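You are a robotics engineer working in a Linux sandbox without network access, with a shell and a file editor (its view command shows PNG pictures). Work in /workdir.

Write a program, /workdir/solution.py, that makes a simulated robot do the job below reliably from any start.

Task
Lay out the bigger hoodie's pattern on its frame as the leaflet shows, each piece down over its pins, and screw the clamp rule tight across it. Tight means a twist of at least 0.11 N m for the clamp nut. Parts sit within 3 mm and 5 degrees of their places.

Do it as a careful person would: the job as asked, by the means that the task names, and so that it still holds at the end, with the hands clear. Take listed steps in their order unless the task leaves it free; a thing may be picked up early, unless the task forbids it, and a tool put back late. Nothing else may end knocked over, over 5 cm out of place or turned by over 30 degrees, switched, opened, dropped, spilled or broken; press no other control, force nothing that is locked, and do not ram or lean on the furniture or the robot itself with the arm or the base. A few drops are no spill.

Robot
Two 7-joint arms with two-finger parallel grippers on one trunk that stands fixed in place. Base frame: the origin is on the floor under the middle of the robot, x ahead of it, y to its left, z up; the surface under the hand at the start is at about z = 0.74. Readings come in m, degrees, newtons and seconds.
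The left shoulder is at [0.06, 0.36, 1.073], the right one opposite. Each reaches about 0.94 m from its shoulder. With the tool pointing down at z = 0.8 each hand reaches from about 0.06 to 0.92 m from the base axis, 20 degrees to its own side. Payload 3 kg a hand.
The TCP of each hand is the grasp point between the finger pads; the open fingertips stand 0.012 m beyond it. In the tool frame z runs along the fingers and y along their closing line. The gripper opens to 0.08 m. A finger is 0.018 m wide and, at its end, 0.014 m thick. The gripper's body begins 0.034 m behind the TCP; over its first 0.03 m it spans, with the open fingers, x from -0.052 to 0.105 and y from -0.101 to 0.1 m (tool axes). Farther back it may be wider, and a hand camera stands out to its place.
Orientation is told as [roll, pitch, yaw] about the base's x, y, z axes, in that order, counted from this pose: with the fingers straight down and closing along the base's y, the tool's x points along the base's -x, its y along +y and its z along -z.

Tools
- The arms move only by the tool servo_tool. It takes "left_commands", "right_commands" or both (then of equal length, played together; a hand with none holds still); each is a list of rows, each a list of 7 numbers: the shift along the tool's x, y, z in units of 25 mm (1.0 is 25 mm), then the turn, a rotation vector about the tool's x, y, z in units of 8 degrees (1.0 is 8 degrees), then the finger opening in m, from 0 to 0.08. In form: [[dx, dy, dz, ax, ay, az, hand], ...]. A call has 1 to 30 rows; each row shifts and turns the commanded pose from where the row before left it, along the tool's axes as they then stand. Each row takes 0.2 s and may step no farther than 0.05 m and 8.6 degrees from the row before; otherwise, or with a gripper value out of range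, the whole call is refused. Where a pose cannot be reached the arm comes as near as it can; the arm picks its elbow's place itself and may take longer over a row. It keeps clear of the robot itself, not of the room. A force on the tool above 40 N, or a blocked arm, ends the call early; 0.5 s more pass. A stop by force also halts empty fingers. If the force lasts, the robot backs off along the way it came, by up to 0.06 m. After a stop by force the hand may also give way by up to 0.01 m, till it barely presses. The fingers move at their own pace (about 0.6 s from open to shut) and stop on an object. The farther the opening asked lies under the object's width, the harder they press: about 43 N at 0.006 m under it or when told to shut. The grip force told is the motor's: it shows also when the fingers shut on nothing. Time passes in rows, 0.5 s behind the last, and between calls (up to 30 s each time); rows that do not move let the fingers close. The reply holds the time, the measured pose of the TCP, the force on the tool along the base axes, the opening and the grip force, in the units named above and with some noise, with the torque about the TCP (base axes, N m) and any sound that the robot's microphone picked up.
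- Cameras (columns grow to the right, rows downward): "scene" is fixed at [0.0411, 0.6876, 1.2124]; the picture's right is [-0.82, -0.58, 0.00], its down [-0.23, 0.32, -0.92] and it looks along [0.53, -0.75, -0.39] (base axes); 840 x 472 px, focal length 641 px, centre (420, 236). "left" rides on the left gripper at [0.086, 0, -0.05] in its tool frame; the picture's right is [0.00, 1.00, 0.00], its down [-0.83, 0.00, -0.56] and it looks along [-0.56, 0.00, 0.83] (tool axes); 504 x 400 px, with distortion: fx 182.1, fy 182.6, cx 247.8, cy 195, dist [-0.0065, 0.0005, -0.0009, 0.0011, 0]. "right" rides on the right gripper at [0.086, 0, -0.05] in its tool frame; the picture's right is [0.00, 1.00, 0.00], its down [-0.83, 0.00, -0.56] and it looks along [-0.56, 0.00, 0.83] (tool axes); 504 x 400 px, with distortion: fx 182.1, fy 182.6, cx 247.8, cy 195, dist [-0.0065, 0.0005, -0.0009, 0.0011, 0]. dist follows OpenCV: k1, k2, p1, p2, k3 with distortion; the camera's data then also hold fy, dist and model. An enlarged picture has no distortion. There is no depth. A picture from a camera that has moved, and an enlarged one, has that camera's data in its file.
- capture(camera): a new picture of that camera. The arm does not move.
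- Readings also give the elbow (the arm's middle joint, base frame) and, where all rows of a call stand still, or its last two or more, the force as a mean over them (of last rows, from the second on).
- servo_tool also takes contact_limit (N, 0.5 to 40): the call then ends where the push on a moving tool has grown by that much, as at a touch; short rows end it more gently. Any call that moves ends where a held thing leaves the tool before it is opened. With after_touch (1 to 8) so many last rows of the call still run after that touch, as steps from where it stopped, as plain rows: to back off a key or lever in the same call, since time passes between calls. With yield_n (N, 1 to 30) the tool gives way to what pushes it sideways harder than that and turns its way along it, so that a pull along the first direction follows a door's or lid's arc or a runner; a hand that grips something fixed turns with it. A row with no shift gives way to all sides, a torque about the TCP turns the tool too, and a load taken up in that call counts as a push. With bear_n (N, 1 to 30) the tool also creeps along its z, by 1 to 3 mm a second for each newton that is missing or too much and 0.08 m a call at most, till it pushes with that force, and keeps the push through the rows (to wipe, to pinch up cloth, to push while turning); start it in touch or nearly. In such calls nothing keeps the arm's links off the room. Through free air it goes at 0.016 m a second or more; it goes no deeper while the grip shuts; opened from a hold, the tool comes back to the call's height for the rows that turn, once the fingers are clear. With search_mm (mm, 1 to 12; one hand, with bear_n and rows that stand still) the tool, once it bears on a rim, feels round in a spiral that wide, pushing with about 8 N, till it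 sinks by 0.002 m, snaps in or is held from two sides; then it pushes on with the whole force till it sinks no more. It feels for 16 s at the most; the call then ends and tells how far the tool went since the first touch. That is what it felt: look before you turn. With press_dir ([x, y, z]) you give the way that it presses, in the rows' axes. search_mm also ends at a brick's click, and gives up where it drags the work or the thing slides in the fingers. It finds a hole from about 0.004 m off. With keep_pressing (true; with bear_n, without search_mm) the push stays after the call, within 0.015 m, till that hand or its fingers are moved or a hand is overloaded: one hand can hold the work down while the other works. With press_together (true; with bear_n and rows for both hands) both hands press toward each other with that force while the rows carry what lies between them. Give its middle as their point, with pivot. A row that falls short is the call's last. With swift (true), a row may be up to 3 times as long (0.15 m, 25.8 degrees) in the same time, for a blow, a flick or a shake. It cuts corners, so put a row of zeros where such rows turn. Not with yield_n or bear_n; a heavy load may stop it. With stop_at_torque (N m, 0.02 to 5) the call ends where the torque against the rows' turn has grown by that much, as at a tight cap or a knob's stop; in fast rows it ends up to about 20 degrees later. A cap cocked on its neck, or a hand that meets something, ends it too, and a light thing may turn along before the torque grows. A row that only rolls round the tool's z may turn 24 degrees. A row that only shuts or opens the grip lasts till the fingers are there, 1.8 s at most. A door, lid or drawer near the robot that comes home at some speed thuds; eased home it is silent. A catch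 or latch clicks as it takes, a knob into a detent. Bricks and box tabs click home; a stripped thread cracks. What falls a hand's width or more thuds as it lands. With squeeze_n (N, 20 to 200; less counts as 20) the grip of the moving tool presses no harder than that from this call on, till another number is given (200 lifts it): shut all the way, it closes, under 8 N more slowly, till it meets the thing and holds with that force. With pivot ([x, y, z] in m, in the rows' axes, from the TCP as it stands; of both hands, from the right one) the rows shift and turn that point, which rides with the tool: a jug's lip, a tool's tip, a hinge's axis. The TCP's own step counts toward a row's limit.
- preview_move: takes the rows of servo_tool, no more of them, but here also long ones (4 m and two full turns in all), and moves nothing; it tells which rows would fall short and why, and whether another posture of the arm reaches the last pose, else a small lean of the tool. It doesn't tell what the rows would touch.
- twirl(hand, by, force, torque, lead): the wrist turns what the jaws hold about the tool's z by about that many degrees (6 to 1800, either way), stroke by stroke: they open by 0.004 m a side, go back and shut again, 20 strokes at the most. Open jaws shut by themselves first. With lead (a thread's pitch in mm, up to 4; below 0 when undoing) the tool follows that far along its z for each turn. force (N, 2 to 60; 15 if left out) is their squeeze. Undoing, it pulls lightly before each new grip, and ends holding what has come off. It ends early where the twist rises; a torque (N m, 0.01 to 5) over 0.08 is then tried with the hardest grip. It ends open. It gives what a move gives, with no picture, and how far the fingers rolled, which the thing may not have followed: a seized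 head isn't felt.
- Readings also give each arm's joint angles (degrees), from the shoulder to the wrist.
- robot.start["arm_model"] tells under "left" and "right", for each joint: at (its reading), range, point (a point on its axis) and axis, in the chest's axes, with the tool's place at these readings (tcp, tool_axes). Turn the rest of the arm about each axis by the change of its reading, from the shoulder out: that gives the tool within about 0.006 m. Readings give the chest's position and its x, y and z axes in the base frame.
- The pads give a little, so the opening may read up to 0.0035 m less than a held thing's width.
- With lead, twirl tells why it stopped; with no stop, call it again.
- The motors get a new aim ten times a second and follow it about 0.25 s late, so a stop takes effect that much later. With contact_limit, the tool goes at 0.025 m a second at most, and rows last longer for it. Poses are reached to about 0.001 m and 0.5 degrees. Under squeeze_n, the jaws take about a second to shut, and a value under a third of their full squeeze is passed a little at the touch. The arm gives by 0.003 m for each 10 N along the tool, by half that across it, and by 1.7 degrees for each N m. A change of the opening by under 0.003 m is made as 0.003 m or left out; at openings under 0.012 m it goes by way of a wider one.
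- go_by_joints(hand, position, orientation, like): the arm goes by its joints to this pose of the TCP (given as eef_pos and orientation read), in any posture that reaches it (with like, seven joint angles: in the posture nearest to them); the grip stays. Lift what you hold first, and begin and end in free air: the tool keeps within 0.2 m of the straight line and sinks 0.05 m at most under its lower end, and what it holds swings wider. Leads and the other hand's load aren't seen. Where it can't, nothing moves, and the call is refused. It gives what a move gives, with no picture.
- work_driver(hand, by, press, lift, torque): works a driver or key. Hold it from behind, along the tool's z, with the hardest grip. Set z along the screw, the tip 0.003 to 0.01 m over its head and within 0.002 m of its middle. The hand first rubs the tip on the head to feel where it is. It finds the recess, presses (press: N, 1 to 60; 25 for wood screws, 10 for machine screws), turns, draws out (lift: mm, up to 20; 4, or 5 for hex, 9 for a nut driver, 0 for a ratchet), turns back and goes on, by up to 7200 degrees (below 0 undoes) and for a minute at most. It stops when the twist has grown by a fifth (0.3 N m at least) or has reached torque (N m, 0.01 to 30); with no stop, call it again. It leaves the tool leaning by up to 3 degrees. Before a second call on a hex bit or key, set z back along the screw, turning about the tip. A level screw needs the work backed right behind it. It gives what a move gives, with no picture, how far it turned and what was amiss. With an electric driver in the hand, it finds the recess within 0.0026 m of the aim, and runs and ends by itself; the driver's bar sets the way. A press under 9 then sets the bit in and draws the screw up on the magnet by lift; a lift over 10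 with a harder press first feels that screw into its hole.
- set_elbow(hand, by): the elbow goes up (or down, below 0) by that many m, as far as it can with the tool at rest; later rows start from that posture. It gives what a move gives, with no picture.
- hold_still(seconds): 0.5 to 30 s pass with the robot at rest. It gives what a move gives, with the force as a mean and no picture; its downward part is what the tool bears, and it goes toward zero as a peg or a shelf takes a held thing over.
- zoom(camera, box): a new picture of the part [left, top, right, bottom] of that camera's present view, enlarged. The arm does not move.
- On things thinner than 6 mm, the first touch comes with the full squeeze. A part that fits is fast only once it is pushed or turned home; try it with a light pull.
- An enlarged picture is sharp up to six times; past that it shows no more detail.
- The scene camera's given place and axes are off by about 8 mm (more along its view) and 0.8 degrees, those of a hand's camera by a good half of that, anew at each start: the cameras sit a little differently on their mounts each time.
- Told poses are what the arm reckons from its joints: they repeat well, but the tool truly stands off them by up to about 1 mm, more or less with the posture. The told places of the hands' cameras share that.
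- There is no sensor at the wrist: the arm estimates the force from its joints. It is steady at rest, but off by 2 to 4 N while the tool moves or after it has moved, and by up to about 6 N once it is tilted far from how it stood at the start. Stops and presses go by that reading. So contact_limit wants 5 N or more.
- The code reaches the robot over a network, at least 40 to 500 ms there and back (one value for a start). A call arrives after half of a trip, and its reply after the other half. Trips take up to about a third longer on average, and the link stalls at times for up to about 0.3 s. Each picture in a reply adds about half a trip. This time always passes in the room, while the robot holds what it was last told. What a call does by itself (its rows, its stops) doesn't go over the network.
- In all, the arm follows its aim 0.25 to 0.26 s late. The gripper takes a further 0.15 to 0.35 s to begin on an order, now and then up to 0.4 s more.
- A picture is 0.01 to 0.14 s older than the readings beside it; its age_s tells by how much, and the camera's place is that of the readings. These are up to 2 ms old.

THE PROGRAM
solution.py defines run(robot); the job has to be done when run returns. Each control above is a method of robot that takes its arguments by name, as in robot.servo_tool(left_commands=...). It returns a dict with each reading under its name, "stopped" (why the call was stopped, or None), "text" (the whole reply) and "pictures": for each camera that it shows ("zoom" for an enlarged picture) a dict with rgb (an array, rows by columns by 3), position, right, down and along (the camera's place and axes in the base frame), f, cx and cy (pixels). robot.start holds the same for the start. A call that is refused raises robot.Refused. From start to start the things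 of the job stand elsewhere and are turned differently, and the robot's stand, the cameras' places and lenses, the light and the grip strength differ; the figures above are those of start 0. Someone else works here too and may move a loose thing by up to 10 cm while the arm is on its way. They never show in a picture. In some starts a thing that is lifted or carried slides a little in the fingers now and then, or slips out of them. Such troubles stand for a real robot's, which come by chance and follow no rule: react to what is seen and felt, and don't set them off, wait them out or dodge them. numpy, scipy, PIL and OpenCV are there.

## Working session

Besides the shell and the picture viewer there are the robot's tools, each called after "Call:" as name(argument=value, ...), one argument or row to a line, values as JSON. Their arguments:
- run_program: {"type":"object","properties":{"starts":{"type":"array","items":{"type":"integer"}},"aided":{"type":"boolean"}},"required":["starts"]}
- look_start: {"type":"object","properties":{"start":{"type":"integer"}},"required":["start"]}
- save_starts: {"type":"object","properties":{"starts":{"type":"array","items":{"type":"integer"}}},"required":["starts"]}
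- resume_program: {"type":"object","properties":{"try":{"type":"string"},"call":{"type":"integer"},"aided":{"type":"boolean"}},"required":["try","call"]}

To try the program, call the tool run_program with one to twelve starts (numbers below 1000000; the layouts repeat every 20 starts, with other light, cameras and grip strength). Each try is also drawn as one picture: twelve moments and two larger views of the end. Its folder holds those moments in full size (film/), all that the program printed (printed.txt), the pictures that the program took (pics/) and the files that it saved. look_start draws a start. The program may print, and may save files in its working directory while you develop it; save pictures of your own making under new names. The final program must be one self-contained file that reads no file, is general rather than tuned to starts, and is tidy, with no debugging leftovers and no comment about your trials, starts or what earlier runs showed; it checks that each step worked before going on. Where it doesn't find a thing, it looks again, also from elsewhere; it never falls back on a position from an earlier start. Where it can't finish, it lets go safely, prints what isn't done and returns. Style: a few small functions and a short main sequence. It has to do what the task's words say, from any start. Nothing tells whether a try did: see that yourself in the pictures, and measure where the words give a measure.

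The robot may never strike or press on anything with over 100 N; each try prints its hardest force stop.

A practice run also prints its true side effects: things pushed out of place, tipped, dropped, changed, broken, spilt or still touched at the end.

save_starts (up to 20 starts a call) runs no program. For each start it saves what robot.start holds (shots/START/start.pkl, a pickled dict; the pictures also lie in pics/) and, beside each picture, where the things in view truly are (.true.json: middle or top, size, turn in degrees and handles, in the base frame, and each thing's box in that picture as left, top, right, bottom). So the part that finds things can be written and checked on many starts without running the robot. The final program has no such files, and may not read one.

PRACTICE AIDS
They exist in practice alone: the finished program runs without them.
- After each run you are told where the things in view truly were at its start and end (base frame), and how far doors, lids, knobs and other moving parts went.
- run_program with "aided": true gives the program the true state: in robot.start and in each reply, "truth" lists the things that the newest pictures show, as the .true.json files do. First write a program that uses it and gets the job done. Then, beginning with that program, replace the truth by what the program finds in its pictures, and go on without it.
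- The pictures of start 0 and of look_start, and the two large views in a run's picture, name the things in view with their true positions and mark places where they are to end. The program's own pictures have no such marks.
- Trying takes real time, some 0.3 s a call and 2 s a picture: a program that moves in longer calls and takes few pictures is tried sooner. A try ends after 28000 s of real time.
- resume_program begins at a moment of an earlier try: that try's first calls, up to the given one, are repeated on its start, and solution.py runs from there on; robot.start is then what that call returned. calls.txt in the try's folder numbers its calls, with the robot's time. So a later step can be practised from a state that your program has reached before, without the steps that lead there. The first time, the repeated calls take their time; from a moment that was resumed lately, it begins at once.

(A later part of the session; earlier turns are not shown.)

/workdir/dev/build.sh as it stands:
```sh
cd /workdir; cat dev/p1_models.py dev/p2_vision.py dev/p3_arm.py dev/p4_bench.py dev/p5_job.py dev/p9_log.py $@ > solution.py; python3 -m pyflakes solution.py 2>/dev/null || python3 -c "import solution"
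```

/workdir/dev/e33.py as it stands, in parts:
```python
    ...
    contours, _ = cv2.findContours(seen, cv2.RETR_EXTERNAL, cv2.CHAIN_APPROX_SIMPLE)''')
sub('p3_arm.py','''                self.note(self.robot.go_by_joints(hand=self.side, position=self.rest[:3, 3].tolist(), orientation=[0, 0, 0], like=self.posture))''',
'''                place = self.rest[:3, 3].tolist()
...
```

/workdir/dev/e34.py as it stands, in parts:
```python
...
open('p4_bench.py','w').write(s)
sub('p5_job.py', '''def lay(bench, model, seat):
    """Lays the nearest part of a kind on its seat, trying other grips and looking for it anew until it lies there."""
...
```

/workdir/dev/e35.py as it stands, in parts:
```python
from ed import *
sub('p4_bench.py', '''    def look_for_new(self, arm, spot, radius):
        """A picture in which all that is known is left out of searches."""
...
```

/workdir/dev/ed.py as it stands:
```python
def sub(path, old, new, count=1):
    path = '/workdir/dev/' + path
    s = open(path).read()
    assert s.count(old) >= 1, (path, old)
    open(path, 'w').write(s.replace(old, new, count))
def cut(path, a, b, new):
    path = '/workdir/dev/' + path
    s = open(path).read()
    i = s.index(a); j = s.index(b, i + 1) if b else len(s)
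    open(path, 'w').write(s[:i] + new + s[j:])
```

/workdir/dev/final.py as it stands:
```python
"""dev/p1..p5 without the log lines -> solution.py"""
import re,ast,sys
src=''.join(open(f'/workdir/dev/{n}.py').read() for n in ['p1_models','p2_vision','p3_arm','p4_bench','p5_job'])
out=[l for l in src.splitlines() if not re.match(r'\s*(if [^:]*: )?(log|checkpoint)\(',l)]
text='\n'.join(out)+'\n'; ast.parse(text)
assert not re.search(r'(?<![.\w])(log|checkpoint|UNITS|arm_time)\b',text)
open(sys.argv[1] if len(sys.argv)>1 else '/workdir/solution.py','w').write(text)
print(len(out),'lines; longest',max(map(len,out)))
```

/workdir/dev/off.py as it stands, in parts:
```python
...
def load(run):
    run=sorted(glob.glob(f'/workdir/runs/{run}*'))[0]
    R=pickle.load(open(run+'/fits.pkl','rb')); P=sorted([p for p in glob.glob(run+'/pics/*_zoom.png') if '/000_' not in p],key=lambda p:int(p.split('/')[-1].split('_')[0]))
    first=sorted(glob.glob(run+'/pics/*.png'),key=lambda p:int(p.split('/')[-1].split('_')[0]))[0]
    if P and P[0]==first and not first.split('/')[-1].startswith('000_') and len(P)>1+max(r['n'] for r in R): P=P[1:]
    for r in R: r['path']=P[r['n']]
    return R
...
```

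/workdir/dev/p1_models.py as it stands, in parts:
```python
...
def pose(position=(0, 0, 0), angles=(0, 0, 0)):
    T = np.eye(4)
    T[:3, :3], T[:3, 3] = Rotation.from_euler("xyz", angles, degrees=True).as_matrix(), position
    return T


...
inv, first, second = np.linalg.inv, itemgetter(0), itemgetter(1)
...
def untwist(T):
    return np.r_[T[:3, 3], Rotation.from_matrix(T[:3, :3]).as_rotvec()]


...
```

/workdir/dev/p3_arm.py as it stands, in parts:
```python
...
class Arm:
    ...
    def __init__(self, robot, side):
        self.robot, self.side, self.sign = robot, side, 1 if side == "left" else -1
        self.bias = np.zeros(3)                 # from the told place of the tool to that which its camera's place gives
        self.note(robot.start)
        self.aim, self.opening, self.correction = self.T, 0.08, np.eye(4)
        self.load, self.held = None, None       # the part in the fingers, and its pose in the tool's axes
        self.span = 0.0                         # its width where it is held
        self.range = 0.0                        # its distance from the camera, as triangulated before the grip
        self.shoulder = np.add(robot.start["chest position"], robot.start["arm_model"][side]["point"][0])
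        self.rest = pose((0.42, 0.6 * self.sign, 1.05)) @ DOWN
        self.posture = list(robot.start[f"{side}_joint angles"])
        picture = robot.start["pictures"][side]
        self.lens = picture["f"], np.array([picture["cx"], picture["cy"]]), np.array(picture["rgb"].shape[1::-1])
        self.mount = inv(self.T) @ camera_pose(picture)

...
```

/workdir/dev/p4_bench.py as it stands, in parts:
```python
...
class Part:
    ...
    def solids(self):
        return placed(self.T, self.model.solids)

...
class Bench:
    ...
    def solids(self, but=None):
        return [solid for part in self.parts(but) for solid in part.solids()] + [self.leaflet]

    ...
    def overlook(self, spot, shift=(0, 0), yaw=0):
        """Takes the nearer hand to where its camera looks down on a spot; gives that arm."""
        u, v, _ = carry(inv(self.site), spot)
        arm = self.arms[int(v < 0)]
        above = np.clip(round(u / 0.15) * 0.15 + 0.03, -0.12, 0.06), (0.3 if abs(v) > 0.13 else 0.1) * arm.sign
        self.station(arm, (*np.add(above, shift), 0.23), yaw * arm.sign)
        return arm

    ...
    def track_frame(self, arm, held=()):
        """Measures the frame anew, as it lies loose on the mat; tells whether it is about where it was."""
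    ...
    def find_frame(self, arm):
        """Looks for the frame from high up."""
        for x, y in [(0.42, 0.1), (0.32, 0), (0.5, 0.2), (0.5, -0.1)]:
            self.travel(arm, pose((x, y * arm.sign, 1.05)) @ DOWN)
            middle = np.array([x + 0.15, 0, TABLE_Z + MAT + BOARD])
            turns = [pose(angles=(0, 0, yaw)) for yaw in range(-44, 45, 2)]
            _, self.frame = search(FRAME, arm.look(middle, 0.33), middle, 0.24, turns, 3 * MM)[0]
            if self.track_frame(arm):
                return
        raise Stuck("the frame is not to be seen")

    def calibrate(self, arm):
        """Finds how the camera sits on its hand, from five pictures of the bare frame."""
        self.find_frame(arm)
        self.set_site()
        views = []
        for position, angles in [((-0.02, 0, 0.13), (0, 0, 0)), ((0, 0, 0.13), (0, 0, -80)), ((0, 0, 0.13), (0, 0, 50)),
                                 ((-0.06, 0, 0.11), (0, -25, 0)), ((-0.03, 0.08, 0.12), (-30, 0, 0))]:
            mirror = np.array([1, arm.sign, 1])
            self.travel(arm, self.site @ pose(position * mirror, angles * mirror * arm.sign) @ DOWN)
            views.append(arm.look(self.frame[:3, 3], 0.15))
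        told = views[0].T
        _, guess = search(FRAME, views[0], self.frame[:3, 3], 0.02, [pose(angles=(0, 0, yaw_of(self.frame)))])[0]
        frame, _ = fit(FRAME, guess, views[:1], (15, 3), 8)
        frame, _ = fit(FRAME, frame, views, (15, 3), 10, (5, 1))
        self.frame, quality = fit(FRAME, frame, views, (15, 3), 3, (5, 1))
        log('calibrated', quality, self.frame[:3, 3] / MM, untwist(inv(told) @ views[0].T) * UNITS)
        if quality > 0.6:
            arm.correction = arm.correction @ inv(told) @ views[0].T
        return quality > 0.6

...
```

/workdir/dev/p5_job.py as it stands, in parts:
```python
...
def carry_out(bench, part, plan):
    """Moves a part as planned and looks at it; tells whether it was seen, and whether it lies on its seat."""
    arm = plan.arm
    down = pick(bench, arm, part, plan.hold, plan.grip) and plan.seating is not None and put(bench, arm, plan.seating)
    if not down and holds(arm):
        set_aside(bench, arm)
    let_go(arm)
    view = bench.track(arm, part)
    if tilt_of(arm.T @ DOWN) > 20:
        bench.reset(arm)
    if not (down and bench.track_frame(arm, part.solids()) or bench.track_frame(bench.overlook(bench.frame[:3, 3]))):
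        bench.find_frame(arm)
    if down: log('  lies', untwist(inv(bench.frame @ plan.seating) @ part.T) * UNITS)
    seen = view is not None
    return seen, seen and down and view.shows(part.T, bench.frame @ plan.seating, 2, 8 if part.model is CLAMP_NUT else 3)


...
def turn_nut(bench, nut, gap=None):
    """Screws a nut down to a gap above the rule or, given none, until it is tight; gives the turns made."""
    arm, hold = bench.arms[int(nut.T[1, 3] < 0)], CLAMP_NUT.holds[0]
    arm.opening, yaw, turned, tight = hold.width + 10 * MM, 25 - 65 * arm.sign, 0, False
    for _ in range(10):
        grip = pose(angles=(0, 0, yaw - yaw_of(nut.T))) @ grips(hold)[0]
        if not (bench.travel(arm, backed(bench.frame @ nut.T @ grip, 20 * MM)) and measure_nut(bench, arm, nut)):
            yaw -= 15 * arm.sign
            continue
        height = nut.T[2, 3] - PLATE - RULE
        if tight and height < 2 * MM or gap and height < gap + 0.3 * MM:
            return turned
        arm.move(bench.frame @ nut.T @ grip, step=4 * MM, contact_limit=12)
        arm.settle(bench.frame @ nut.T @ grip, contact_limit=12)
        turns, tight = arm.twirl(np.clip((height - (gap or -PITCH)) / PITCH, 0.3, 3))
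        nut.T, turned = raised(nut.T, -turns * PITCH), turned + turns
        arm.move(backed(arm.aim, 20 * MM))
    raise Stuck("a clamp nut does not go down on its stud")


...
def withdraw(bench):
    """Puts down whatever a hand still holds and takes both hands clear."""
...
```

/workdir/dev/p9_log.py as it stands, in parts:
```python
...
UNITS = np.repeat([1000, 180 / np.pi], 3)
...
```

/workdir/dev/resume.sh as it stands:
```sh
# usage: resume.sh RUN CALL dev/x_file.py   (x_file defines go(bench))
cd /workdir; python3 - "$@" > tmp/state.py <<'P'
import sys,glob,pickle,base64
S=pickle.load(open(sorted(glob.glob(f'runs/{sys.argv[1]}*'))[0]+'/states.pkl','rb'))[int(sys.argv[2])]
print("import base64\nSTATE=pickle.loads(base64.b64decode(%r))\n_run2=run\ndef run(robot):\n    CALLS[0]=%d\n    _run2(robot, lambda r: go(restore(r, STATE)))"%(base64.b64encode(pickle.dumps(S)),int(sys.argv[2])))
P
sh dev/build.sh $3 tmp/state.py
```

View /workdir/tmp/a.png

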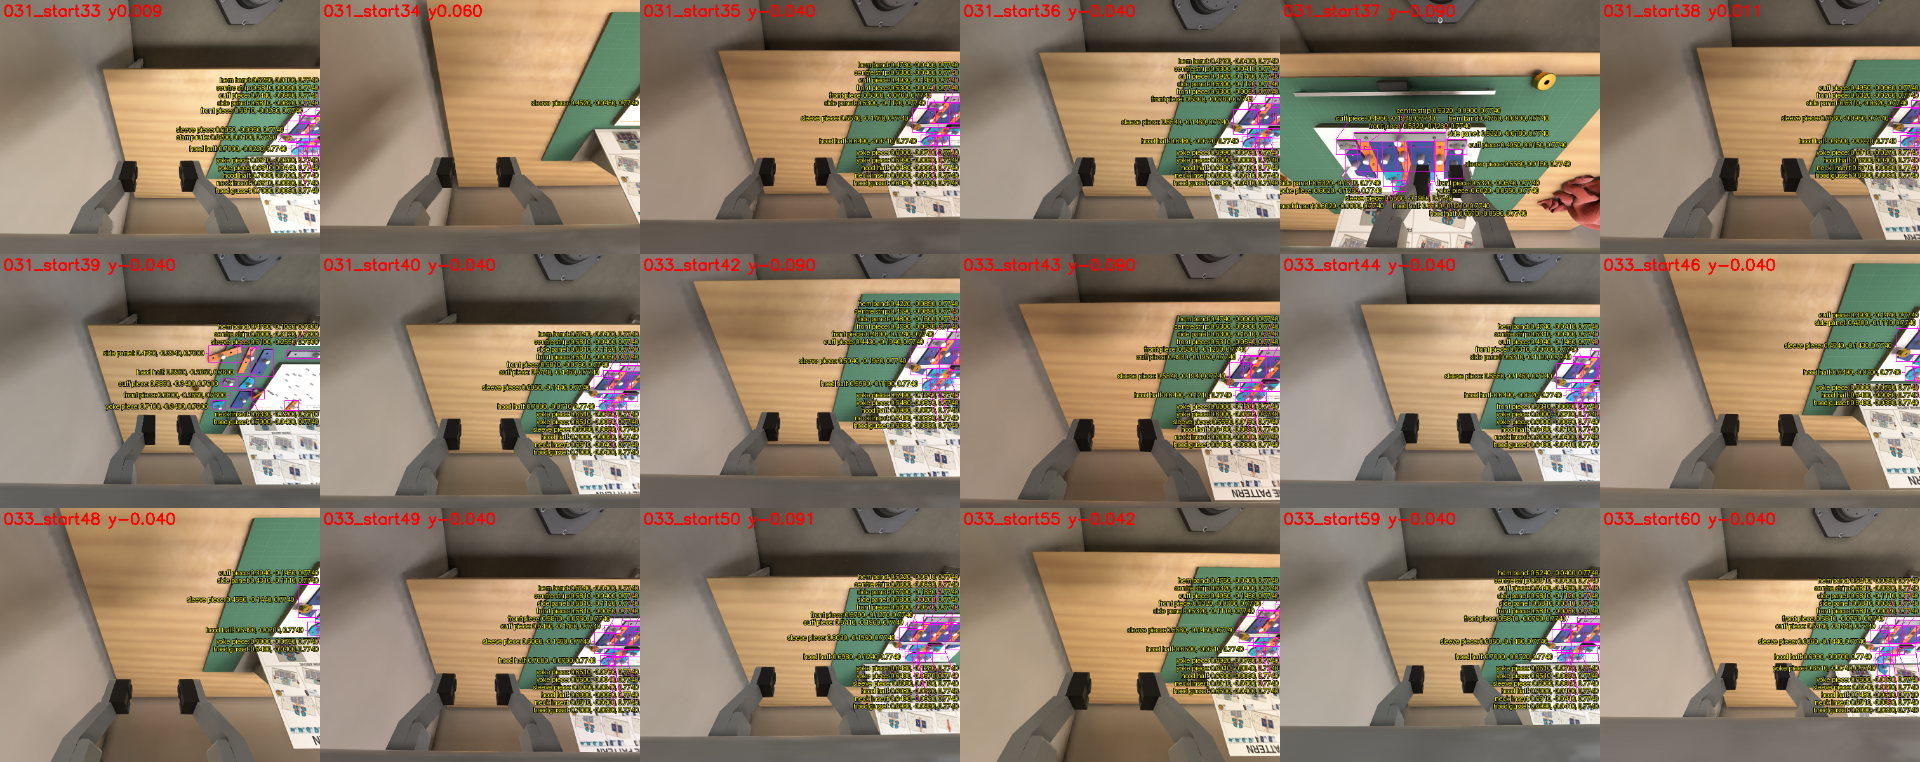

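```bash
cd /workdir && grep -n "self.rest =" runs/027_start32/solution.py runs/025_start14/solution.py; grep -n "STOP\|move failed" runs/027_start32/log.txt | cut -c1-200 | head -8; grep -c "STOP" runs/031_start34/log.txt; grep "unwound right" runs/031_start34/log.txt | head -3; python3 - <<'E'
import pickle,glob,numpy as np
for r in ['027_start32']:
    S=list(pickle.load(open(f'runs/{r}/states.pkl','rb')).values())[0]; print(S['site'][:3,3])
E
```

```text
runs/027_start32/solution.py:531:        self.rest = pose((0.42, 0.42 * self.sign, 1.05)) @ DOWN
runs/025_start14/solution.py:467:        self.rest = pose((0.42, 0.42 * self.sign, 1.05)) @ DOWN
51:84   STOP 179 7 (left hand): the force on the tool changed by as much as was asked; the commanded pose now lies on the row's  line, as far along as the tool got [-1.2 -1.2 1.0] [-0.7 0.8 1.2]
52:84 move failed left True [0.1 0.5 -7.2 -0.2 0.4 0.1] (-130.60 -70.60 140.00 59.20 42.00 62.50 11.90)
213:236   STOP 576 7 (right hand): the force on the tool changed by as much as was asked; the commanded pose now lies on the row' s line, as far along as the tool got [-0.3 -0.8 0.8] [-1.6 0.1 4.5]
214:236 move failed right True [-1.1 0.1 -1.4 -0.0 -0.2 0.1] (-100.60 -55.70 124.80 133.60 132.40 26.40 -81.80)
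394:331   STOP 892 6 (left hand): the force on the tool changed by as much as was asked; the commanded pose now lies on the row's  line, as far along as the tool got [0.3 -2.9 3.1] [-1.8 1.7 1.2]
395:331 move failed left True [1.0 0.5 -2.0 -0.0 0.1 0.1] (-84.30 68.20 58.30 136.90 -10.50 34.30 69.10)
565:428   STOP 1231 4 (left hand): the force on the tool changed by as much as was asked; the commanded pose now lies on the row's  line, as far along as the tool got [-0.9 -2.6 1.8] [-1.9 -1.4 0.3]
566:428 move failed left True [4.6 1.0 -4.9 -0.3 0.1 0.2] (-31.70 33.10 19.90 131.00 57.40 49.80 25.20)
35
372   unwound right (-126.60 12.30 163.80 173.30 63.00 -7.80 -121.20) [375.5 -232.8 889.2]
372   unwound right (10.40 -24.80 -41.70 141.10 -18.80 59.50 -18.90) [419.8 -599.4 1049.7]
387   unwound right (-87.40 80.00 74.90 135.40 -36.90 79.40 74.60) [405.9 -288.4 849.6]
[0.67066247 0.00972226 0.76246026]
```

```bash
cd /workdir/dev && cat > e36.py <<'E'
from ed import *
sub('p3_arm.py', "pose((0.42, 0.6 * self.sign, 1.05))", "pose((0.42, 0.55 * self.sign, 1.05))")
sub('p4_bench.py', '''    def calibrate(self, arm):''', '''    def check_frame(self):
        arm = self.overlook(self.frame[:3, 3])
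        if not self.track_frame(arm):
            self.find_frame(arm)

    def calibrate(self, arm):''')
sub('p4_bench.py', '''            self.track_frame(arm)
            steps = [step''', '''            if not self.track_frame(arm):
                self.find_frame(arm)
            steps = [step''')
sub('p5_job.py', '''    if not (down and bench.track_frame(arm, part.solids()) or bench.track_frame(bench.overlook(bench.frame[:3, 3]))):
        bench.find_frame(arm)
''', '''    if not (down and bench.track_frame(arm, part.solids())):
        bench.check_frame()
''')
sub('p5_job.py', '''            yaw -= 15 * arm.sign
''', '''            bench.check_frame()
            yaw -= 15 * arm.sign
''')
E
python3 e36.py; cd ..; cat > dev/x_inspect.py <<'E'


def go(bench):
    true = bench.frame
    for shift, yaw in [((0.05, 0.06, 0), 10), ((-0.08, -0.03, 0), -20)]:
        bench.frame = true @ pose(shift, (0, 0, yaw))
        try:
            bench.check_frame()
            print(untwist(inv(true) @ bench.frame) * UNITS)
        except Stuck as e: print('stuck', e)
    bench.frame = true
    withdraw(bench)
E
sh dev/resume.sh 033_start60 764 dev/x_inspect.py
```

```text
(no output)
```

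Call:
resume_program(
  try="033_start60",
  call=764,
)

```text
start 60: the program ran to its end; ended at 1362 s after 14 calls; force stops 0; side effects: none; picture: runs/036_start60/film.png
truly, at the start (base frame, m): front piece middle [0.5, 0.265, 0.76], turned -86.0 degrees; front piece middle [0.68, -0.255, 0.76], turned -93.0 degrees; yoke piece middle [0.71, -0.34, 0.76], turned -78.0 degrees; yoke piece middle [0.62, 0.175, 0.76], turned -98.0 degrees; side panel middle [0.51, 0.195, 0.76], turned -93.0 degrees; side panel middle [0.464, -0.39, 0.76], turned 142.0 degrees; sleeve piece middle [0.51, -0.255, 0.76], turned -87.0 degrees; sleeve piece middle [0.63, 0.265, 0.76], turned -94.0 degrees; cuff piece middle [0.581, 0.367, 0.751], turned -159.0 degrees; cuff piece middle [0.585, -0.34, 0.76], turned -104.0 degrees; hood half middle [0.705, 0.185, 0.76], turned -75.0 degrees; hood half middle [0.595, -0.265, 0.76], turned -110.0 degrees; centre strip middle [0.5, -0.312, 0.76], turned -90.0 degrees; neck insert middle [0.647, -0.34, 0.76], turned -65.0 degrees; hood gusset middle [0.51, 0.15, 0.76], turned -85.0 degrees; hem band middle [0.476, -0.102, 0.76], turned -90.0 degrees
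truly, at the end (base frame, m): front piece middle [0.581, -0.075, 0.774], turned -90.0 degrees; front piece middle [0.581, -0.003, 0.774], turned -90.0 degrees; yoke piece middle [0.651, -0.074, 0.774], turned -90.0 degrees; yoke piece middle [0.65, -0.003, 0.774], turned -89.0 degrees; side panel middle [0.581, 0.032, 0.774], turned -90.0 degrees; side panel middle [0.581, -0.111, 0.774], turned -90.0 degrees; sleeve piece middle [0.606, -0.144, 0.774], turned -90.0 degrees; sleeve piece middle [0.604, 0.066, 0.774], turned -90.0 degrees; cuff piece middle [0.543, 0.066, 0.774], turned 90.0 degrees; cuff piece middle [0.544, -0.144, 0.774], turned -90.0 degrees; hood half middle [0.699, -0.07, 0.774], turned -90.0 degrees; hood half middle [0.748, -0.032, 0.772], turned 62.0 degrees; centre strip middle [0.581, -0.039, 0.774], turned -90.0 degrees; neck insert middle [0.651, -0.039, 0.774], turned -90.0 degrees; hood gusset middle [0.699, -0.039, 0.774], turned -90.0 degrees; hem band middle [0.524, -0.039, 0.774], turned -90.0 degrees
[-0.25606819  0.29884258 -0.20417068  0.09093386  0.01885781 -0.14506813]
[-0.91567367  0.29253862 -0.28477035 -0.00828408 -0.13978175  0.0429364 ]
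```

```bash
cd /workdir && sh dev/build.sh && cp solution.py tmp/solution_037.py && python3 dev/final.py tmp/final.py && python3 dev/lint.py tmp/final.py
```

```text
1246 lines; longest 130
undefined []
unused ['__init__', 'run', '_']
unused attrs set()
```

Call:
run_program(
  starts=[61,65,67,69,71,72,73,74,75,76,77,78],
)

```text
start 61: the program ran to its end; ended at 1700 s after 901 calls; force stops 0; side effects: none; picture: runs/037_start61/film.png
truly, at the start (base frame, m): front piece middle [0.5, 0.315, 0.76], turned -86.0 degrees; front piece middle [0.68, -0.205, 0.76], turned -93.0 degrees; yoke piece middle [0.71, -0.29, 0.76], turned -78.0 degrees; yoke piece middle [0.62, 0.225, 0.76], turned -98.0 degrees; side panel middle [0.51, 0.245, 0.76], turned -93.0 degrees; side panel middle [0.677, -0.378, 0.751], turned 74.0 degrees; sleeve piece middle [0.51, -0.205, 0.76], turned -87.0 degrees; sleeve piece middle [0.63, 0.315, 0.76], turned -94.0 degrees; cuff piece middle [0.76, 0.331, 0.76], turned 85.0 degrees; cuff piece middle [0.585, -0.29, 0.76], turned -104.0 degrees; hood half middle [0.693, 0.221, 0.76], turned 46.0 degrees; hood half middle [0.595, -0.215, 0.76], turned -110.0 degrees; centre strip middle [0.5, -0.262, 0.76], turned -90.0 degrees; neck insert middle [0.647, -0.29, 0.76], turned -65.0 degrees; hood gusset middle [0.51, 0.2, 0.76], turned -85.0 degrees; hem band middle [0.476, -0.052, 0.76], turned -90.0 degrees
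truly, at the end (base frame, m): front piece middle [0.581, -0.026, 0.774], turned -90.0 degrees; front piece middle [0.581, 0.045, 0.774], turned -90.0 degrees; yoke piece middle [0.65, -0.026, 0.774], turned -90.0 degrees; yoke piece middle [0.65, 0.045, 0.774], turned -90.0 degrees; side panel middle [0.581, 0.081, 0.774], turned -90.0 degrees; side panel middle [0.58, -0.062, 0.774], turned -90.0 degrees; sleeve piece middle [0.605, -0.095, 0.774], turned -90.0 degrees; sleeve piece middle [0.605, 0.114, 0.774], turned -90.0 degrees; cuff piece middle [0.544, 0.114, 0.774], turned -89.0 degrees; cuff piece middle [0.543, -0.096, 0.774], turned -90.0 degrees; hood half middle [0.699, -0.022, 0.774], turned -90.0 degrees; hood half middle [0.699, 0.04, 0.774], turned -90.0 degrees; centre strip middle [0.581, 0.01, 0.774], turned -90.0 degrees; neck insert middle [0.65, 0.009, 0.774], turned -90.0 degrees; hood gusset middle [0.699, 0.009, 0.774], turned -90.0 degrees; hem band middle [0.523, 0.01, 0.774], turned -90.0 degrees
Done: the pattern is laid out and the clamp rule is screwed tight.

start 65: the program ran to its end; ended at 1331 s after 862 calls; force stops 0; side effects: none; picture: runs/037_start65/film.png
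truly, at the start (base frame, m): front piece middle [0.35, 0.265, 0.76], turned -86.0 degrees; front piece middle [0.53, -0.255, 0.76], turned -93.0 degrees; yoke piece middle [0.56, -0.34, 0.76], turned -78.0 degrees; yoke piece middle [0.47, 0.175, 0.76], turned -98.0 degrees; side panel middle [0.36, 0.195, 0.76], turned -93.0 degrees; side panel middle [0.424, -0.467, 0.751], turned -111.0 degrees; sleeve piece middle [0.36, -0.255, 0.76], turned -87.0 degrees; sleeve piece middle [0.48, 0.265, 0.76], turned -94.0 degrees; cuff piece middle [0.582, 0.384, 0.751], turned -179.0 degrees; cuff piece middle [0.435, -0.34, 0.76], turned -104.0 degrees; hood half middle [0.555, 0.185, 0.76], turned -75.0 degrees; hood half middle [0.445, -0.265, 0.76], turned -110.0 degrees; centre strip middle [0.35, -0.312, 0.76], turned -90.0 degrees; neck insert middle [0.497, -0.34, 0.76], turned -65.0 degrees; hood gusset middle [0.386, 0.149, 0.76], turned 71.0 degrees; hem band middle [0.326, -0.102, 0.76], turned -90.0 degrees
truly, at the end (base frame, m): front piece middle [0.431, -0.075, 0.774], turned -90.0 degrees; front piece middle [0.431, -0.004, 0.774], turned -90.0 degrees; yoke piece middle [0.5, -0.075, 0.774], turned -90.0 degrees; yoke piece middle [0.5, -0.004, 0.774], turned -90.0 degrees; side panel middle [0.431, 0.032, 0.774], turned -90.0 degrees; side panel middle [0.431, -0.111, 0.774], turned -90.0 degrees; sleeve piece middle [0.454, -0.144, 0.774], turned -90.0 degrees; sleeve piece middle [0.455, 0.065, 0.774], turned -90.0 degrees; cuff piece middle [0.393, 0.066, 0.774], turned 90.0 degrees; cuff piece middle [0.394, -0.145, 0.774], turned -90.0 degrees; hood half middle [0.549, -0.071, 0.774], turned -90.0 degrees; hood half middle [0.549, -0.009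, 0.774], turned -90.0 degrees; centre strip middle [0.43, -0.04, 0.774], turned -90.0 degrees; neck insert middle [0.5, -0.039, 0.774], turned -90.0 degrees; hood gusset middle [0.549, -0.039, 0.774], turned 90.0 degrees; hem band middle [0.374, -0.039, 0.774], turned -90.0 degrees
Done: the pattern is laid out and the clamp rule is screwed tight.

start 67: the program ran to its end; ended at 1450 s after 788 calls; force stops 0; side effects: none; picture: runs/037_start67/film.png
truly, at the start (base frame, m): front piece middle [0.45, 0.315, 0.76], turned -86.0 degrees; front piece middle [0.63, -0.205, 0.76], turned -93.0 degrees; yoke piece middle [0.66, -0.29, 0.76], turned -78.0 degrees; yoke piece middle [0.57, 0.225, 0.76], turned -98.0 degrees; side panel middle [0.586, 0.44, 0.751], turned 22.0 degrees; side panel middle [0.664, -0.403, 0.751], turned 39.0 degrees; sleeve piece middle [0.46, -0.205, 0.76], turned -87.0 degrees; sleeve piece middle [0.58, 0.315, 0.76], turned -94.0 degrees; cuff piece middle [0.75, 0.352, 0.76], turned 129.0 degrees; cuff piece middle [0.535, -0.29, 0.76], turned -104.0 degrees; hood half middle [0.641, 0.215, 0.76], turned -147.0 degrees; hood half middle [0.545, -0.215, 0.76], turned -110.0 degrees; centre strip middle [0.45, -0.262, 0.76], turned -90.0 degrees; neck insert middle [0.597, -0.29, 0.76], turned -65.0 degrees; hood gusset middle [0.46, 0.2, 0.76], turned -85.0 degrees; hem band middle [0.426, -0.052, 0.76], turned -90.0 degrees
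truly, at the end (base frame, m): front piece middle [0.531, -0.025, 0.774], turned -90.0 degrees; front piece middle [0.531, 0.046, 0.774], turned -90.0 degrees; yoke piece middle [0.6, -0.025, 0.774], turned -90.0 degrees; yoke piece middle [0.601, 0.045, 0.774], turned -90.0 degrees; side panel middle [0.532, 0.082, 0.774], turned -90.0 degrees; side panel middle [0.53, -0.061, 0.774], turned -90.0 degrees; sleeve piece middle [0.554, -0.094, 0.774], turned -90.0 degrees; sleeve piece middle [0.556, 0.115, 0.774], turned -90.0 degrees; cuff piece middle [0.495, 0.116, 0.774], turned 90.0 degrees; cuff piece middle [0.493, -0.094, 0.774], turned -90.0 degrees; hood half middle [0.649, -0.022, 0.774], turned -90.0 degrees; hood half middle [0.649, 0.041, 0.774], turned -90.0 degrees; centre strip middle [0.531, 0.011, 0.774], turned -90.0 degrees; neck insert middle [0.6, 0.01, 0.774], turned -90.0 degrees; hood gusset middle [0.649, 0.01, 0.774], turned -91.0 degrees; hem band middle [0.474, 0.011, 0.774], turned -90.0 degrees
Done: the pattern is laid out and the clamp rule is screwed tight.

start 69: the program ran to its end; ended at 1841 s after 877 calls; force stops 0; side effects: none; picture: runs/037_start69/film.png
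truly, at the start (base frame, m): front piece middle [0.5, 0.265, 0.76], turned -86.0 degrees; front piece middle [0.68, -0.255, 0.76], turned -93.0 degrees; yoke piece middle [0.71, -0.34, 0.76], turned -78.0 degrees; yoke piece middle [0.62, 0.175, 0.76], turned -98.0 degrees; side panel middle [0.51, 0.195, 0.76], turned -93.0 degrees; side panel middle [0.463, -0.385, 0.76], turned 7.0 degrees; sleeve piece middle [0.51, -0.255, 0.76], turned -87.0 degrees; sleeve piece middle [0.63, 0.265, 0.76], turned -94.0 degrees; cuff piece middle [0.776, 0.341, 0.749], turned 168.0 degrees; cuff piece middle [0.585, -0.34, 0.76], turned -104.0 degrees; hood half middle [0.705, 0.185, 0.76], turned -75.0 degrees; hood half middle [0.595, -0.265, 0.76], turned -110.0 degrees; centre strip middle [0.5, -0.312, 0.76], turned -90.0 degrees; neck insert middle [0.647, -0.34, 0.76], turned -65.0 degrees; hood gusset middle [0.51, 0.15, 0.76], turned -85.0 degrees; hem band middle [0.476, -0.102, 0.76], turned -90.0 degrees
truly, at the end (base frame, m): front piece middle [0.58, -0.077, 0.774], turned -89.0 degrees; front piece middle [0.58, -0.006, 0.774], turned -89.0 degrees; yoke piece middle [0.65, -0.076, 0.774], turned -89.0 degrees; yoke piece middle [0.649, -0.005, 0.774], turned -89.0 degrees; side panel middle [0.579, 0.03, 0.774], turned -89.0 degrees; side panel middle [0.581, -0.113, 0.774], turned -89.0 degrees; sleeve piece middle [0.605, -0.146, 0.774], turned -89.0 degrees; sleeve piece middle [0.603, 0.064, 0.774], turned -90.0 degrees; cuff piece middle [0.542, 0.063, 0.774], turned 90.0 degrees; cuff piece middle [0.544, -0.147, 0.774], turned -89.0 degrees; hood half middle [0.699, -0.071, 0.774], turned -89.0 degrees; hood half middle [0.698, -0.009, 0.774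], turned -89.0 degrees; centre strip middle [0.58, -0.041, 0.774], turned -89.0 degrees; neck insert middle [0.649, -0.041, 0.774], turned -89.0 degrees; hood gusset middle [0.698, -0.04, 0.774], turned -89.0 degrees; hem band middle [0.523, -0.042, 0.774], turned -89.0 degrees
Done: the pattern is laid out and the clamp rule is screwed tight.

start 71: the program ran to its end; ended at 1358 s after 898 calls; force stops 0; side effects: none; picture: runs/037_start71/film.png
truly, at the start (base frame, m): front piece middle [0.45, 0.315, 0.76], turned -86.0 degrees; front piece middle [0.63, -0.205, 0.76], turned -93.0 degrees; yoke piece middle [0.66, -0.29, 0.76], turned -78.0 degrees; yoke piece middle [0.57, 0.225, 0.76], turned -98.0 degrees; side panel middle [0.46, 0.245, 0.76], turned -93.0 degrees; side panel middle [0.666, -0.4, 0.751], turned -46.0 degrees; sleeve piece middle [0.46, -0.205, 0.76], turned -87.0 degrees; sleeve piece middle [0.58, 0.315, 0.76], turned -94.0 degrees; cuff piece middle [0.719, 0.412, 0.751], turned -114.0 degrees; cuff piece middle [0.535, -0.29, 0.76], turned -104.0 degrees; hood half middle [0.655, 0.235, 0.76], turned -75.0 degrees; hood half middle [0.545, -0.215, 0.76], turned -110.0 degrees; centre strip middle [0.45, -0.262, 0.76], turned -90.0 degrees; neck insert middle [0.597, -0.29, 0.76], turned -65.0 degrees; hood gusset middle [0.46, 0.2, 0.76], turned -85.0 degrees; hem band middle [0.426, -0.052, 0.76], turned -90.0 degrees
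truly, at the end (base frame, m): front piece middle [0.53, -0.025, 0.774], turned -90.0 degrees; front piece middle [0.529, 0.046, 0.774], turned -89.0 degrees; yoke piece middle [0.599, -0.024, 0.774], turned -90.0 degrees; yoke piece middle [0.599, 0.046, 0.774], turned -89.0 degrees; side panel middle [0.529, 0.082, 0.774], turned -90.0 degrees; side panel middle [0.53, -0.061, 0.774], turned -90.0 degrees; sleeve piece middle [0.554, -0.094, 0.774], turned -90.0 degrees; sleeve piece middle [0.553, 0.115, 0.774], turned -90.0 degrees; cuff piece middle [0.492, 0.116, 0.774], turned 91.0 degrees; cuff piece middle [0.493, -0.095, 0.774], turned -89.0 degrees; hood half middle [0.648, -0.02, 0.774], turned -90.0 degrees; hood half middle [0.648, 0.042, 0.774], turned -90.0 degrees; centre strip middle [0.529, 0.01, 0.774], turned -90.0 degrees; neck insert middle [0.599, 0.011, 0.774], turned -90.0 degrees; hood gusset middle [0.648, 0.011, 0.774], turned -90.0 degrees; hem band middle [0.472, 0.011, 0.774], turned -90.0 degrees
Done: the pattern is laid out and the clamp rule is screwed tight.

start 72: the program ran to its end; ended at 1737 s after 994 calls; force stops 0; side effects: none; picture: runs/037_start72/film.png
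truly, at the start (base frame, m): front piece middle [0.55, 0.315, 0.76], turned -86.0 degrees; front piece middle [0.73, -0.205, 0.76], turned -93.0 degrees; yoke piece middle [0.76, -0.29, 0.76], turned -78.0 degrees; yoke piece middle [0.67, 0.225, 0.76], turned -98.0 degrees; side panel middle [0.784, 0.364, 0.76], turned 173.0 degrees; side panel middle [0.513, -0.367, 0.756], turned -120.0 degrees; sleeve piece middle [0.56, -0.205, 0.76], turned -87.0 degrees; sleeve piece middle [0.68, 0.315, 0.76], turned -94.0 degrees; cuff piece middle [0.637, 0.432, 0.751], turned 96.0 degrees; cuff piece middle [0.635, -0.29, 0.76], turned -104.0 degrees; hood half middle [0.755, 0.235, 0.76], turned -75.0 degrees; hood half middle [0.645, -0.215, 0.76], turned -110.0 degrees; centre strip middle [0.55, -0.262, 0.76], turned -90.0 degrees; neck insert middle [0.697, -0.29, 0.76], turned -65.0 degrees; hood gusset middle [0.537, 0.239, 0.76], turned -61.0 degrees; hem band middle [0.526, -0.052, 0.76], turned -90.0 degrees
truly, at the end (base frame, m): front piece middle [0.631, -0.026, 0.774], turned -90.0 degrees; front piece middle [0.631, 0.045, 0.774], turned -90.0 degrees; yoke piece middle [0.701, -0.025, 0.774], turned -90.0 degrees; yoke piece middle [0.7, 0.045, 0.774], turned -90.0 degrees; side panel middle [0.631, 0.081, 0.774], turned -90.0 degrees; side panel middle [0.631, -0.062, 0.774], turned -90.0 degrees; sleeve piece middle [0.655, -0.094, 0.774], turned -90.0 degrees; sleeve piece middle [0.655, 0.115, 0.774], turned -90.0 degrees; cuff piece middle [0.594, 0.115, 0.774], turned 90.0 degrees; cuff piece middle [0.594, -0.095, 0.774], turned 90.0 degrees; hood half middle [0.75, -0.022, 0.774], turned -90.0 degrees; hood half middle [0.75, 0.041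, 0.774], turned -90.0 degrees; centre strip middle [0.631, 0.01, 0.774], turned -90.0 degrees; neck insert middle [0.7, 0.01, 0.774], turned -90.0 degrees; hood gusset middle [0.749, 0.01, 0.774], turned -90.0 degrees; hem band middle [0.574, 0.01, 0.774], turned -90.0 degrees
Done: the pattern is laid out and the clamp rule is screwed tight.

start 73: the program ran to its end; ended at 1657 s after 913 calls; force stops 0; side effects: none; picture: runs/037_start73/film.png
truly, at the start (base frame, m): front piece middle [0.5, 0.315, 0.76], turned -86.0 degrees; front piece middle [0.68, -0.205, 0.76], turned -93.0 degrees; yoke piece middle [0.71, -0.29, 0.76], turned -78.0 degrees; yoke piece middle [0.62, 0.225, 0.76], turned -98.0 degrees; side panel middle [0.514, 0.451, 0.751], turned -8.0 degrees; side panel middle [0.505, -0.334, 0.76], turned -59.0 degrees; sleeve piece middle [0.51, -0.205, 0.76], turned -87.0 degrees; sleeve piece middle [0.63, 0.315, 0.76], turned -94.0 degrees; cuff piece middle [0.788, 0.319, 0.76], turned -82.0 degrees; cuff piece middle [0.585, -0.29, 0.76], turned -104.0 degrees; hood half middle [0.705, 0.235, 0.76], turned -75.0 degrees; hood half middle [0.595, -0.215, 0.76], turned -110.0 degrees; centre strip middle [0.5, -0.262, 0.76], turned -90.0 degrees; neck insert middle [0.647, -0.29, 0.76], turned -65.0 degrees; hood gusset middle [0.51, 0.2, 0.76], turned -85.0 degrees; hem band middle [0.476, -0.052, 0.76], turned -90.0 degrees
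truly, at the end (base frame, m): front piece middle [0.579, -0.025, 0.774], turned -90.0 degrees; front piece middle [0.579, 0.047, 0.774], turned -90.0 degrees; yoke piece middle [0.648, -0.024, 0.774], turned -90.0 degrees; yoke piece middle [0.649, 0.046, 0.774], turned -90.0 degrees; side panel middle [0.579, 0.083, 0.774], turned -90.0 degrees; side panel middle [0.579, -0.061, 0.774], turned -90.0 degrees; sleeve piece middle [0.603, -0.093, 0.774], turned -90.0 degrees; sleeve piece middle [0.603, 0.116, 0.774], turned -90.0 degrees; cuff piece middle [0.542, 0.116, 0.774], turned -90.0 degrees; cuff piece middle [0.542, -0.094, 0.774], turned -90.0 degrees; hood half middle [0.698, -0.02, 0.774], turned -90.0 degrees; hood half middle [0.698, 0.042, 0.774], turned -90.0 degrees; centre strip middle [0.579, 0.011, 0.774], turned -90.0 degrees; neck insert middle [0.649, 0.011, 0.774], turned -90.0 degrees; hood gusset middle [0.698, 0.011, 0.774], turned -90.0 degrees; hem band middle [0.522, 0.011, 0.774], turned -90.0 degrees
Done: the pattern is laid out and the clamp rule is screwed tight.

start 74: the program ran to its end; ended at 1425 s after 952 calls; force stops 0; side effects: none; picture: runs/037_start74/film.png
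truly, at the start (base frame, m): front piece middle [0.35, 0.365, 0.76], turned -86.0 degrees; front piece middle [0.53, -0.155, 0.76], turned -93.0 degrees; yoke piece middle [0.579, -0.248, 0.76], turned 117.0 degrees; yoke piece middle [0.47, 0.275, 0.76], turned -98.0 degrees; side panel middle [0.36, 0.295, 0.76], turned -93.0 degrees; side panel middle [0.323, -0.32, 0.751], turned -65.0 degrees; sleeve piece middle [0.36, -0.155, 0.76], turned -87.0 degrees; sleeve piece middle [0.48, 0.365, 0.76], turned -94.0 degrees; cuff piece middle [0.554, 0.471, 0.751], turned -26.0 degrees; cuff piece middle [0.435, -0.24, 0.76], turned -104.0 degrees; hood half middle [0.555, 0.285, 0.76], turned -75.0 degrees; hood half middle [0.445, -0.165, 0.76], turned -110.0 degrees; centre strip middle [0.35, -0.212, 0.76], turned -90.0 degrees; neck insert middle [0.497, -0.24, 0.76], turned -65.0 degrees; hood gusset middle [0.36, 0.25, 0.76], turned -85.0 degrees; hem band middle [0.326, -0.002, 0.76], turned -90.0 degrees
truly, at the end (base frame, m): front piece middle [0.43, 0.024, 0.774], turned -90.0 degrees; front piece middle [0.429, 0.096, 0.774], turned -90.0 degrees; yoke piece middle [0.499, 0.024, 0.774], turned -90.0 degrees; yoke piece middle [0.499, 0.095, 0.774], turned -90.0 degrees; side panel middle [0.43, 0.132, 0.774], turned -90.0 degrees; side panel middle [0.43, -0.012, 0.774], turned -90.0 degrees; sleeve piece middle [0.454, -0.044, 0.774], turned -90.0 degrees; sleeve piece middle [0.453, 0.165, 0.774], turned -90.0 degrees; cuff piece middle [0.392, 0.165, 0.774], turned -90.0 degrees; cuff piece middle [0.393, -0.045, 0.774], turned -90.0 degrees; hood half middle [0.548, 0.029, 0.774], turned -90.0 degrees; hood half middle [0.548, 0.092, 0.774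], turned -90.0 degrees; centre strip middle [0.429, 0.06, 0.774], turned -90.0 degrees; neck insert middle [0.499, 0.061, 0.774], turned -90.0 degrees; hood gusset middle [0.548, 0.061, 0.774], turned -90.0 degrees; hem band middle [0.372, 0.06, 0.774], turned -90.0 degrees
Done: the pattern is laid out and the clamp rule is screwed tight.

start 75: the program ran to its end; ended at 1447 s after 861 calls; force stops 0; side effects: none; picture: runs/037_start75/film.png
truly, at the start (base frame, m): front piece middle [0.45, 0.265, 0.76], turned -86.0 degrees; front piece middle [0.63, -0.255, 0.76], turned -93.0 degrees; yoke piece middle [0.66, -0.34, 0.76], turned -78.0 degrees; yoke piece middle [0.57, 0.175, 0.76], turned -98.0 degrees; side panel middle [0.438, 0.203, 0.76], turned -82.0 degrees; side panel middle [0.363, -0.257, 0.757], turned 12.0 degrees; sleeve piece middle [0.46, -0.255, 0.76], turned -87.0 degrees; sleeve piece middle [0.58, 0.265, 0.76], turned -94.0 degrees; cuff piece middle [0.773, 0.294, 0.76], turned -147.0 degrees; cuff piece middle [0.541, -0.35, 0.76], turned 101.0 degrees; hood half middle [0.641, 0.173, 0.76], turned 28.0 degrees; hood half middle [0.545, -0.265, 0.76], turned -110.0 degrees; centre strip middle [0.45, -0.312, 0.76], turned -90.0 degrees; neck insert middle [0.597, -0.34, 0.76], turned -65.0 degrees; hood gusset middle [0.46, 0.15, 0.76], turned -85.0 degrees; hem band middle [0.426, -0.102, 0.76], turned -90.0 degrees
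truly, at the end (base frame, m): front piece middle [0.532, -0.075, 0.774], turned -90.0 degrees; front piece middle [0.531, -0.004, 0.774], turned -90.0 degrees; yoke piece middle [0.601, -0.075, 0.774], turned -90.0 degrees; yoke piece middle [0.601, -0.004, 0.774], turned -90.0 degrees; side panel middle [0.531, 0.032, 0.774], turned -90.0 degrees; side panel middle [0.532, -0.111, 0.774], turned -90.0 degrees; sleeve piece middle [0.556, -0.144, 0.774], turned -90.0 degrees; sleeve piece middle [0.555, 0.065, 0.774], turned -90.0 degrees; cuff piece middle [0.494, 0.066, 0.774], turned 91.0 degrees; cuff piece middle [0.494, -0.145, 0.774], turned 90.0 degrees; hood half middle [0.65, -0.07, 0.774], turned -90.0 degrees; hood half middle [0.65, -0.008, 0.774], turned -90.0 degrees; centre strip middle [0.531, -0.039, 0.774], turned -90.0 degrees; neck insert middle [0.601, -0.039, 0.774], turned -90.0 degrees; hood gusset middle [0.65, -0.039, 0.774], turned -90.0 degrees; hem band middle [0.474, -0.039, 0.774], turned -90.0 degrees
Done: the pattern is laid out and the clamp rule is screwed tight.

start 76: the program ran to its end; ended at 1229 s after 786 calls; force stops 0; side effects: none; picture: runs/037_start76/film.png
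truly, at the start (base frame, m): front piece middle [0.45, 0.265, 0.76], turned -86.0 degrees; front piece middle [0.63, -0.255, 0.76], turned -93.0 degrees; yoke piece middle [0.673, -0.346, 0.76], turned 44.0 degrees; yoke piece middle [0.574, 0.157, 0.76], turned 1.0 degrees; side panel middle [0.46, 0.195, 0.76], turned -93.0 degrees; side panel middle [0.549, -0.435, 0.751], turned 87.0 degrees; sleeve piece middle [0.46, -0.255, 0.76], turned -87.0 degrees; sleeve piece middle [0.58, 0.265, 0.76], turned -94.0 degrees; cuff piece middle [0.759, 0.269, 0.76], turned 22.0 degrees; cuff piece middle [0.535, -0.34, 0.76], turned -104.0 degrees; hood half middle [0.655, 0.185, 0.76], turned -75.0 degrees; hood half middle [0.545, -0.265, 0.76], turned -110.0 degrees; centre strip middle [0.45, -0.312, 0.76], turned -90.0 degrees; neck insert middle [0.597, -0.34, 0.76], turned -65.0 degrees; hood gusset middle [0.46, 0.15, 0.76], turned -85.0 degrees; hem band middle [0.426, -0.102, 0.76], turned -90.0 degrees
truly, at the end (base frame, m): front piece middle [0.531, -0.074, 0.774], turned -90.0 degrees; front piece middle [0.531, -0.003, 0.774], turned -90.0 degrees; yoke piece middle [0.6, -0.074, 0.774], turned -90.0 degrees; yoke piece middle [0.6, -0.004, 0.774], turned -90.0 degrees; side panel middle [0.53, 0.032, 0.774], turned -90.0 degrees; side panel middle [0.53, -0.111, 0.774], turned -90.0 degrees; sleeve piece middle [0.555, -0.144, 0.774], turned -89.0 degrees; sleeve piece middle [0.554, 0.066, 0.774], turned -90.0 degrees; cuff piece middle [0.493, 0.066, 0.774], turned -90.0 degrees; cuff piece middle [0.494, -0.144, 0.774], turned -89.0 degrees; hood half middle [0.649, -0.07, 0.774], turned -90.0 degrees; hood half middle [0.649, -0.008, 0.774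], turned -89.0 degrees; centre strip middle [0.53, -0.039, 0.774], turned -90.0 degrees; neck insert middle [0.6, -0.039, 0.774], turned -90.0 degrees; hood gusset middle [0.649, -0.039, 0.774], turned -90.0 degrees; hem band middle [0.473, -0.04, 0.774], turned -90.0 degrees
Done: the pattern is laid out and the clamp rule is screwed tight.

start 77: the program ran to its end; ended at 1638 s after 908 calls; force stops 0; side effects: none; picture: runs/037_start77/film.png
truly, at the start (base frame, m): front piece middle [0.45, 0.215, 0.76], turned -86.0 degrees; front piece middle [0.63, -0.305, 0.76], turned -93.0 degrees; yoke piece middle [0.66, -0.39, 0.76], turned -78.0 degrees; yoke piece middle [0.57, 0.125, 0.76], turned -98.0 degrees; side panel middle [0.642, 0.323, 0.751], turned 72.0 degrees; side panel middle [0.481, -0.483, 0.756], turned -173.0 degrees; sleeve piece middle [0.408, -0.291, 0.76], turned 93.0 degrees; sleeve piece middle [0.58, 0.215, 0.76], turned -94.0 degrees; cuff piece middle [0.742, 0.188, 0.76], turned 41.0 degrees; cuff piece middle [0.535, -0.39, 0.76], turned -104.0 degrees; hood half middle [0.655, 0.135, 0.76], turned -75.0 degrees; hood half middle [0.545, -0.315, 0.76], turned -110.0 degrees; centre strip middle [0.45, -0.362, 0.76], turned -90.0 degrees; neck insert middle [0.597, -0.39, 0.76], turned -65.0 degrees; hood gusset middle [0.424, 0.004, 0.76], turned 177.0 degrees; hem band middle [0.426, -0.152, 0.76], turned -90.0 degrees
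truly, at the end (base frame, m): front piece middle [0.531, -0.127, 0.774], turned -90.0 degrees; front piece middle [0.531, -0.055, 0.774], turned -90.0 degrees; yoke piece middle [0.6, -0.126, 0.774], turned -90.0 degrees; yoke piece middle [0.6, -0.056, 0.774], turned -90.0 degrees; side panel middle [0.531, -0.019, 0.774], turned -90.0 degrees; side panel middle [0.531, -0.163, 0.774], turned -90.0 degrees; sleeve piece middle [0.555, -0.196, 0.774], turned -90.0 degrees; sleeve piece middle [0.554, 0.014, 0.774], turned -90.0 degrees; cuff piece middle [0.493, 0.014, 0.774], turned 90.0 degrees; cuff piece middle [0.494, -0.196, 0.774], turned -90.0 degrees; hood half middle [0.65, -0.122, 0.774], turned -90.0 degrees; hood half middle [0.649, -0.06, 0.774], turned -90.0 degrees; centre strip middle [0.531, -0.091, 0.774], turned -90.0 degrees; neck insert middle [0.6, -0.09, 0.774], turned -90.0 degrees; hood gusset middle [0.649, -0.09, 0.774], turned 90.0 degrees; hem band middle [0.474, -0.091, 0.774], turned -90.0 degrees
Done: the pattern is laid out and the clamp rule is screwed tight.

start 78: the program ran to its end; ended at 1396 s after 844 calls; force stops 0; side effects: none; picture: runs/037_start78/film.png
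truly, at the start (base frame, m): front piece middle [0.45, 0.315, 0.76], turned -86.0 degrees; front piece middle [0.63, -0.205, 0.76], turned -93.0 degrees; yoke piece middle [0.66, -0.29, 0.76], turned -78.0 degrees; yoke piece middle [0.545, 0.223, 0.76], turned 82.0 degrees; side panel middle [0.46, 0.245, 0.76], turned -93.0 degrees; side panel middle [0.551, -0.387, 0.751], turned 93.0 degrees; sleeve piece middle [0.46, -0.205, 0.76], turned -87.0 degrees; sleeve piece middle [0.58, 0.315, 0.76], turned -94.0 degrees; cuff piece middle [0.744, 0.376, 0.757], turned 44.0 degrees; cuff piece middle [0.535, -0.29, 0.76], turned -104.0 degrees; hood half middle [0.655, 0.235, 0.76], turned -75.0 degrees; hood half middle [0.545, -0.215, 0.76], turned -110.0 degrees; centre strip middle [0.468, -0.293, 0.76], turned 170.0 degrees; neck insert middle [0.597, -0.29, 0.76], turned -65.0 degrees; hood gusset middle [0.46, 0.2, 0.76], turned -85.0 degrees; hem band middle [0.426, -0.052, 0.76], turned -90.0 degrees
truly, at the end (base frame, m): front piece middle [0.53, -0.027, 0.774], turned -90.0 degrees; front piece middle [0.53, 0.044, 0.774], turned -90.0 degrees; yoke piece middle [0.6, -0.027, 0.774], turned -90.0 degrees; yoke piece middle [0.6, 0.045, 0.774], turned -90.0 degrees; side panel middle [0.53, 0.08, 0.774], turned -90.0 degrees; side panel middle [0.531, -0.063, 0.774], turned -90.0 degrees; sleeve piece middle [0.555, -0.096, 0.774], turned -90.0 degrees; sleeve piece middle [0.554, 0.113, 0.774], turned -90.0 degrees; cuff piece middle [0.493, 0.114, 0.774], turned -89.0 degrees; cuff piece middle [0.494, -0.097, 0.774], turned -90.0 degrees; hood half middle [0.649, -0.022, 0.774], turned -90.0 degrees; hood half middle [0.649, 0.04, 0.774],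 turned -90.0 degrees; centre strip middle [0.53, 0.009, 0.774], turned -90.0 degrees; neck insert middle [0.6, 0.009, 0.774], turned -90.0 degrees; hood gusset middle [0.649, 0.009, 0.774], turned -90.0 degrees; hem band middle [0.474, 0.009, 0.774], turned -90.0 degrees
Done: the pattern is laid out and the clamp rule is screwed tight.
```

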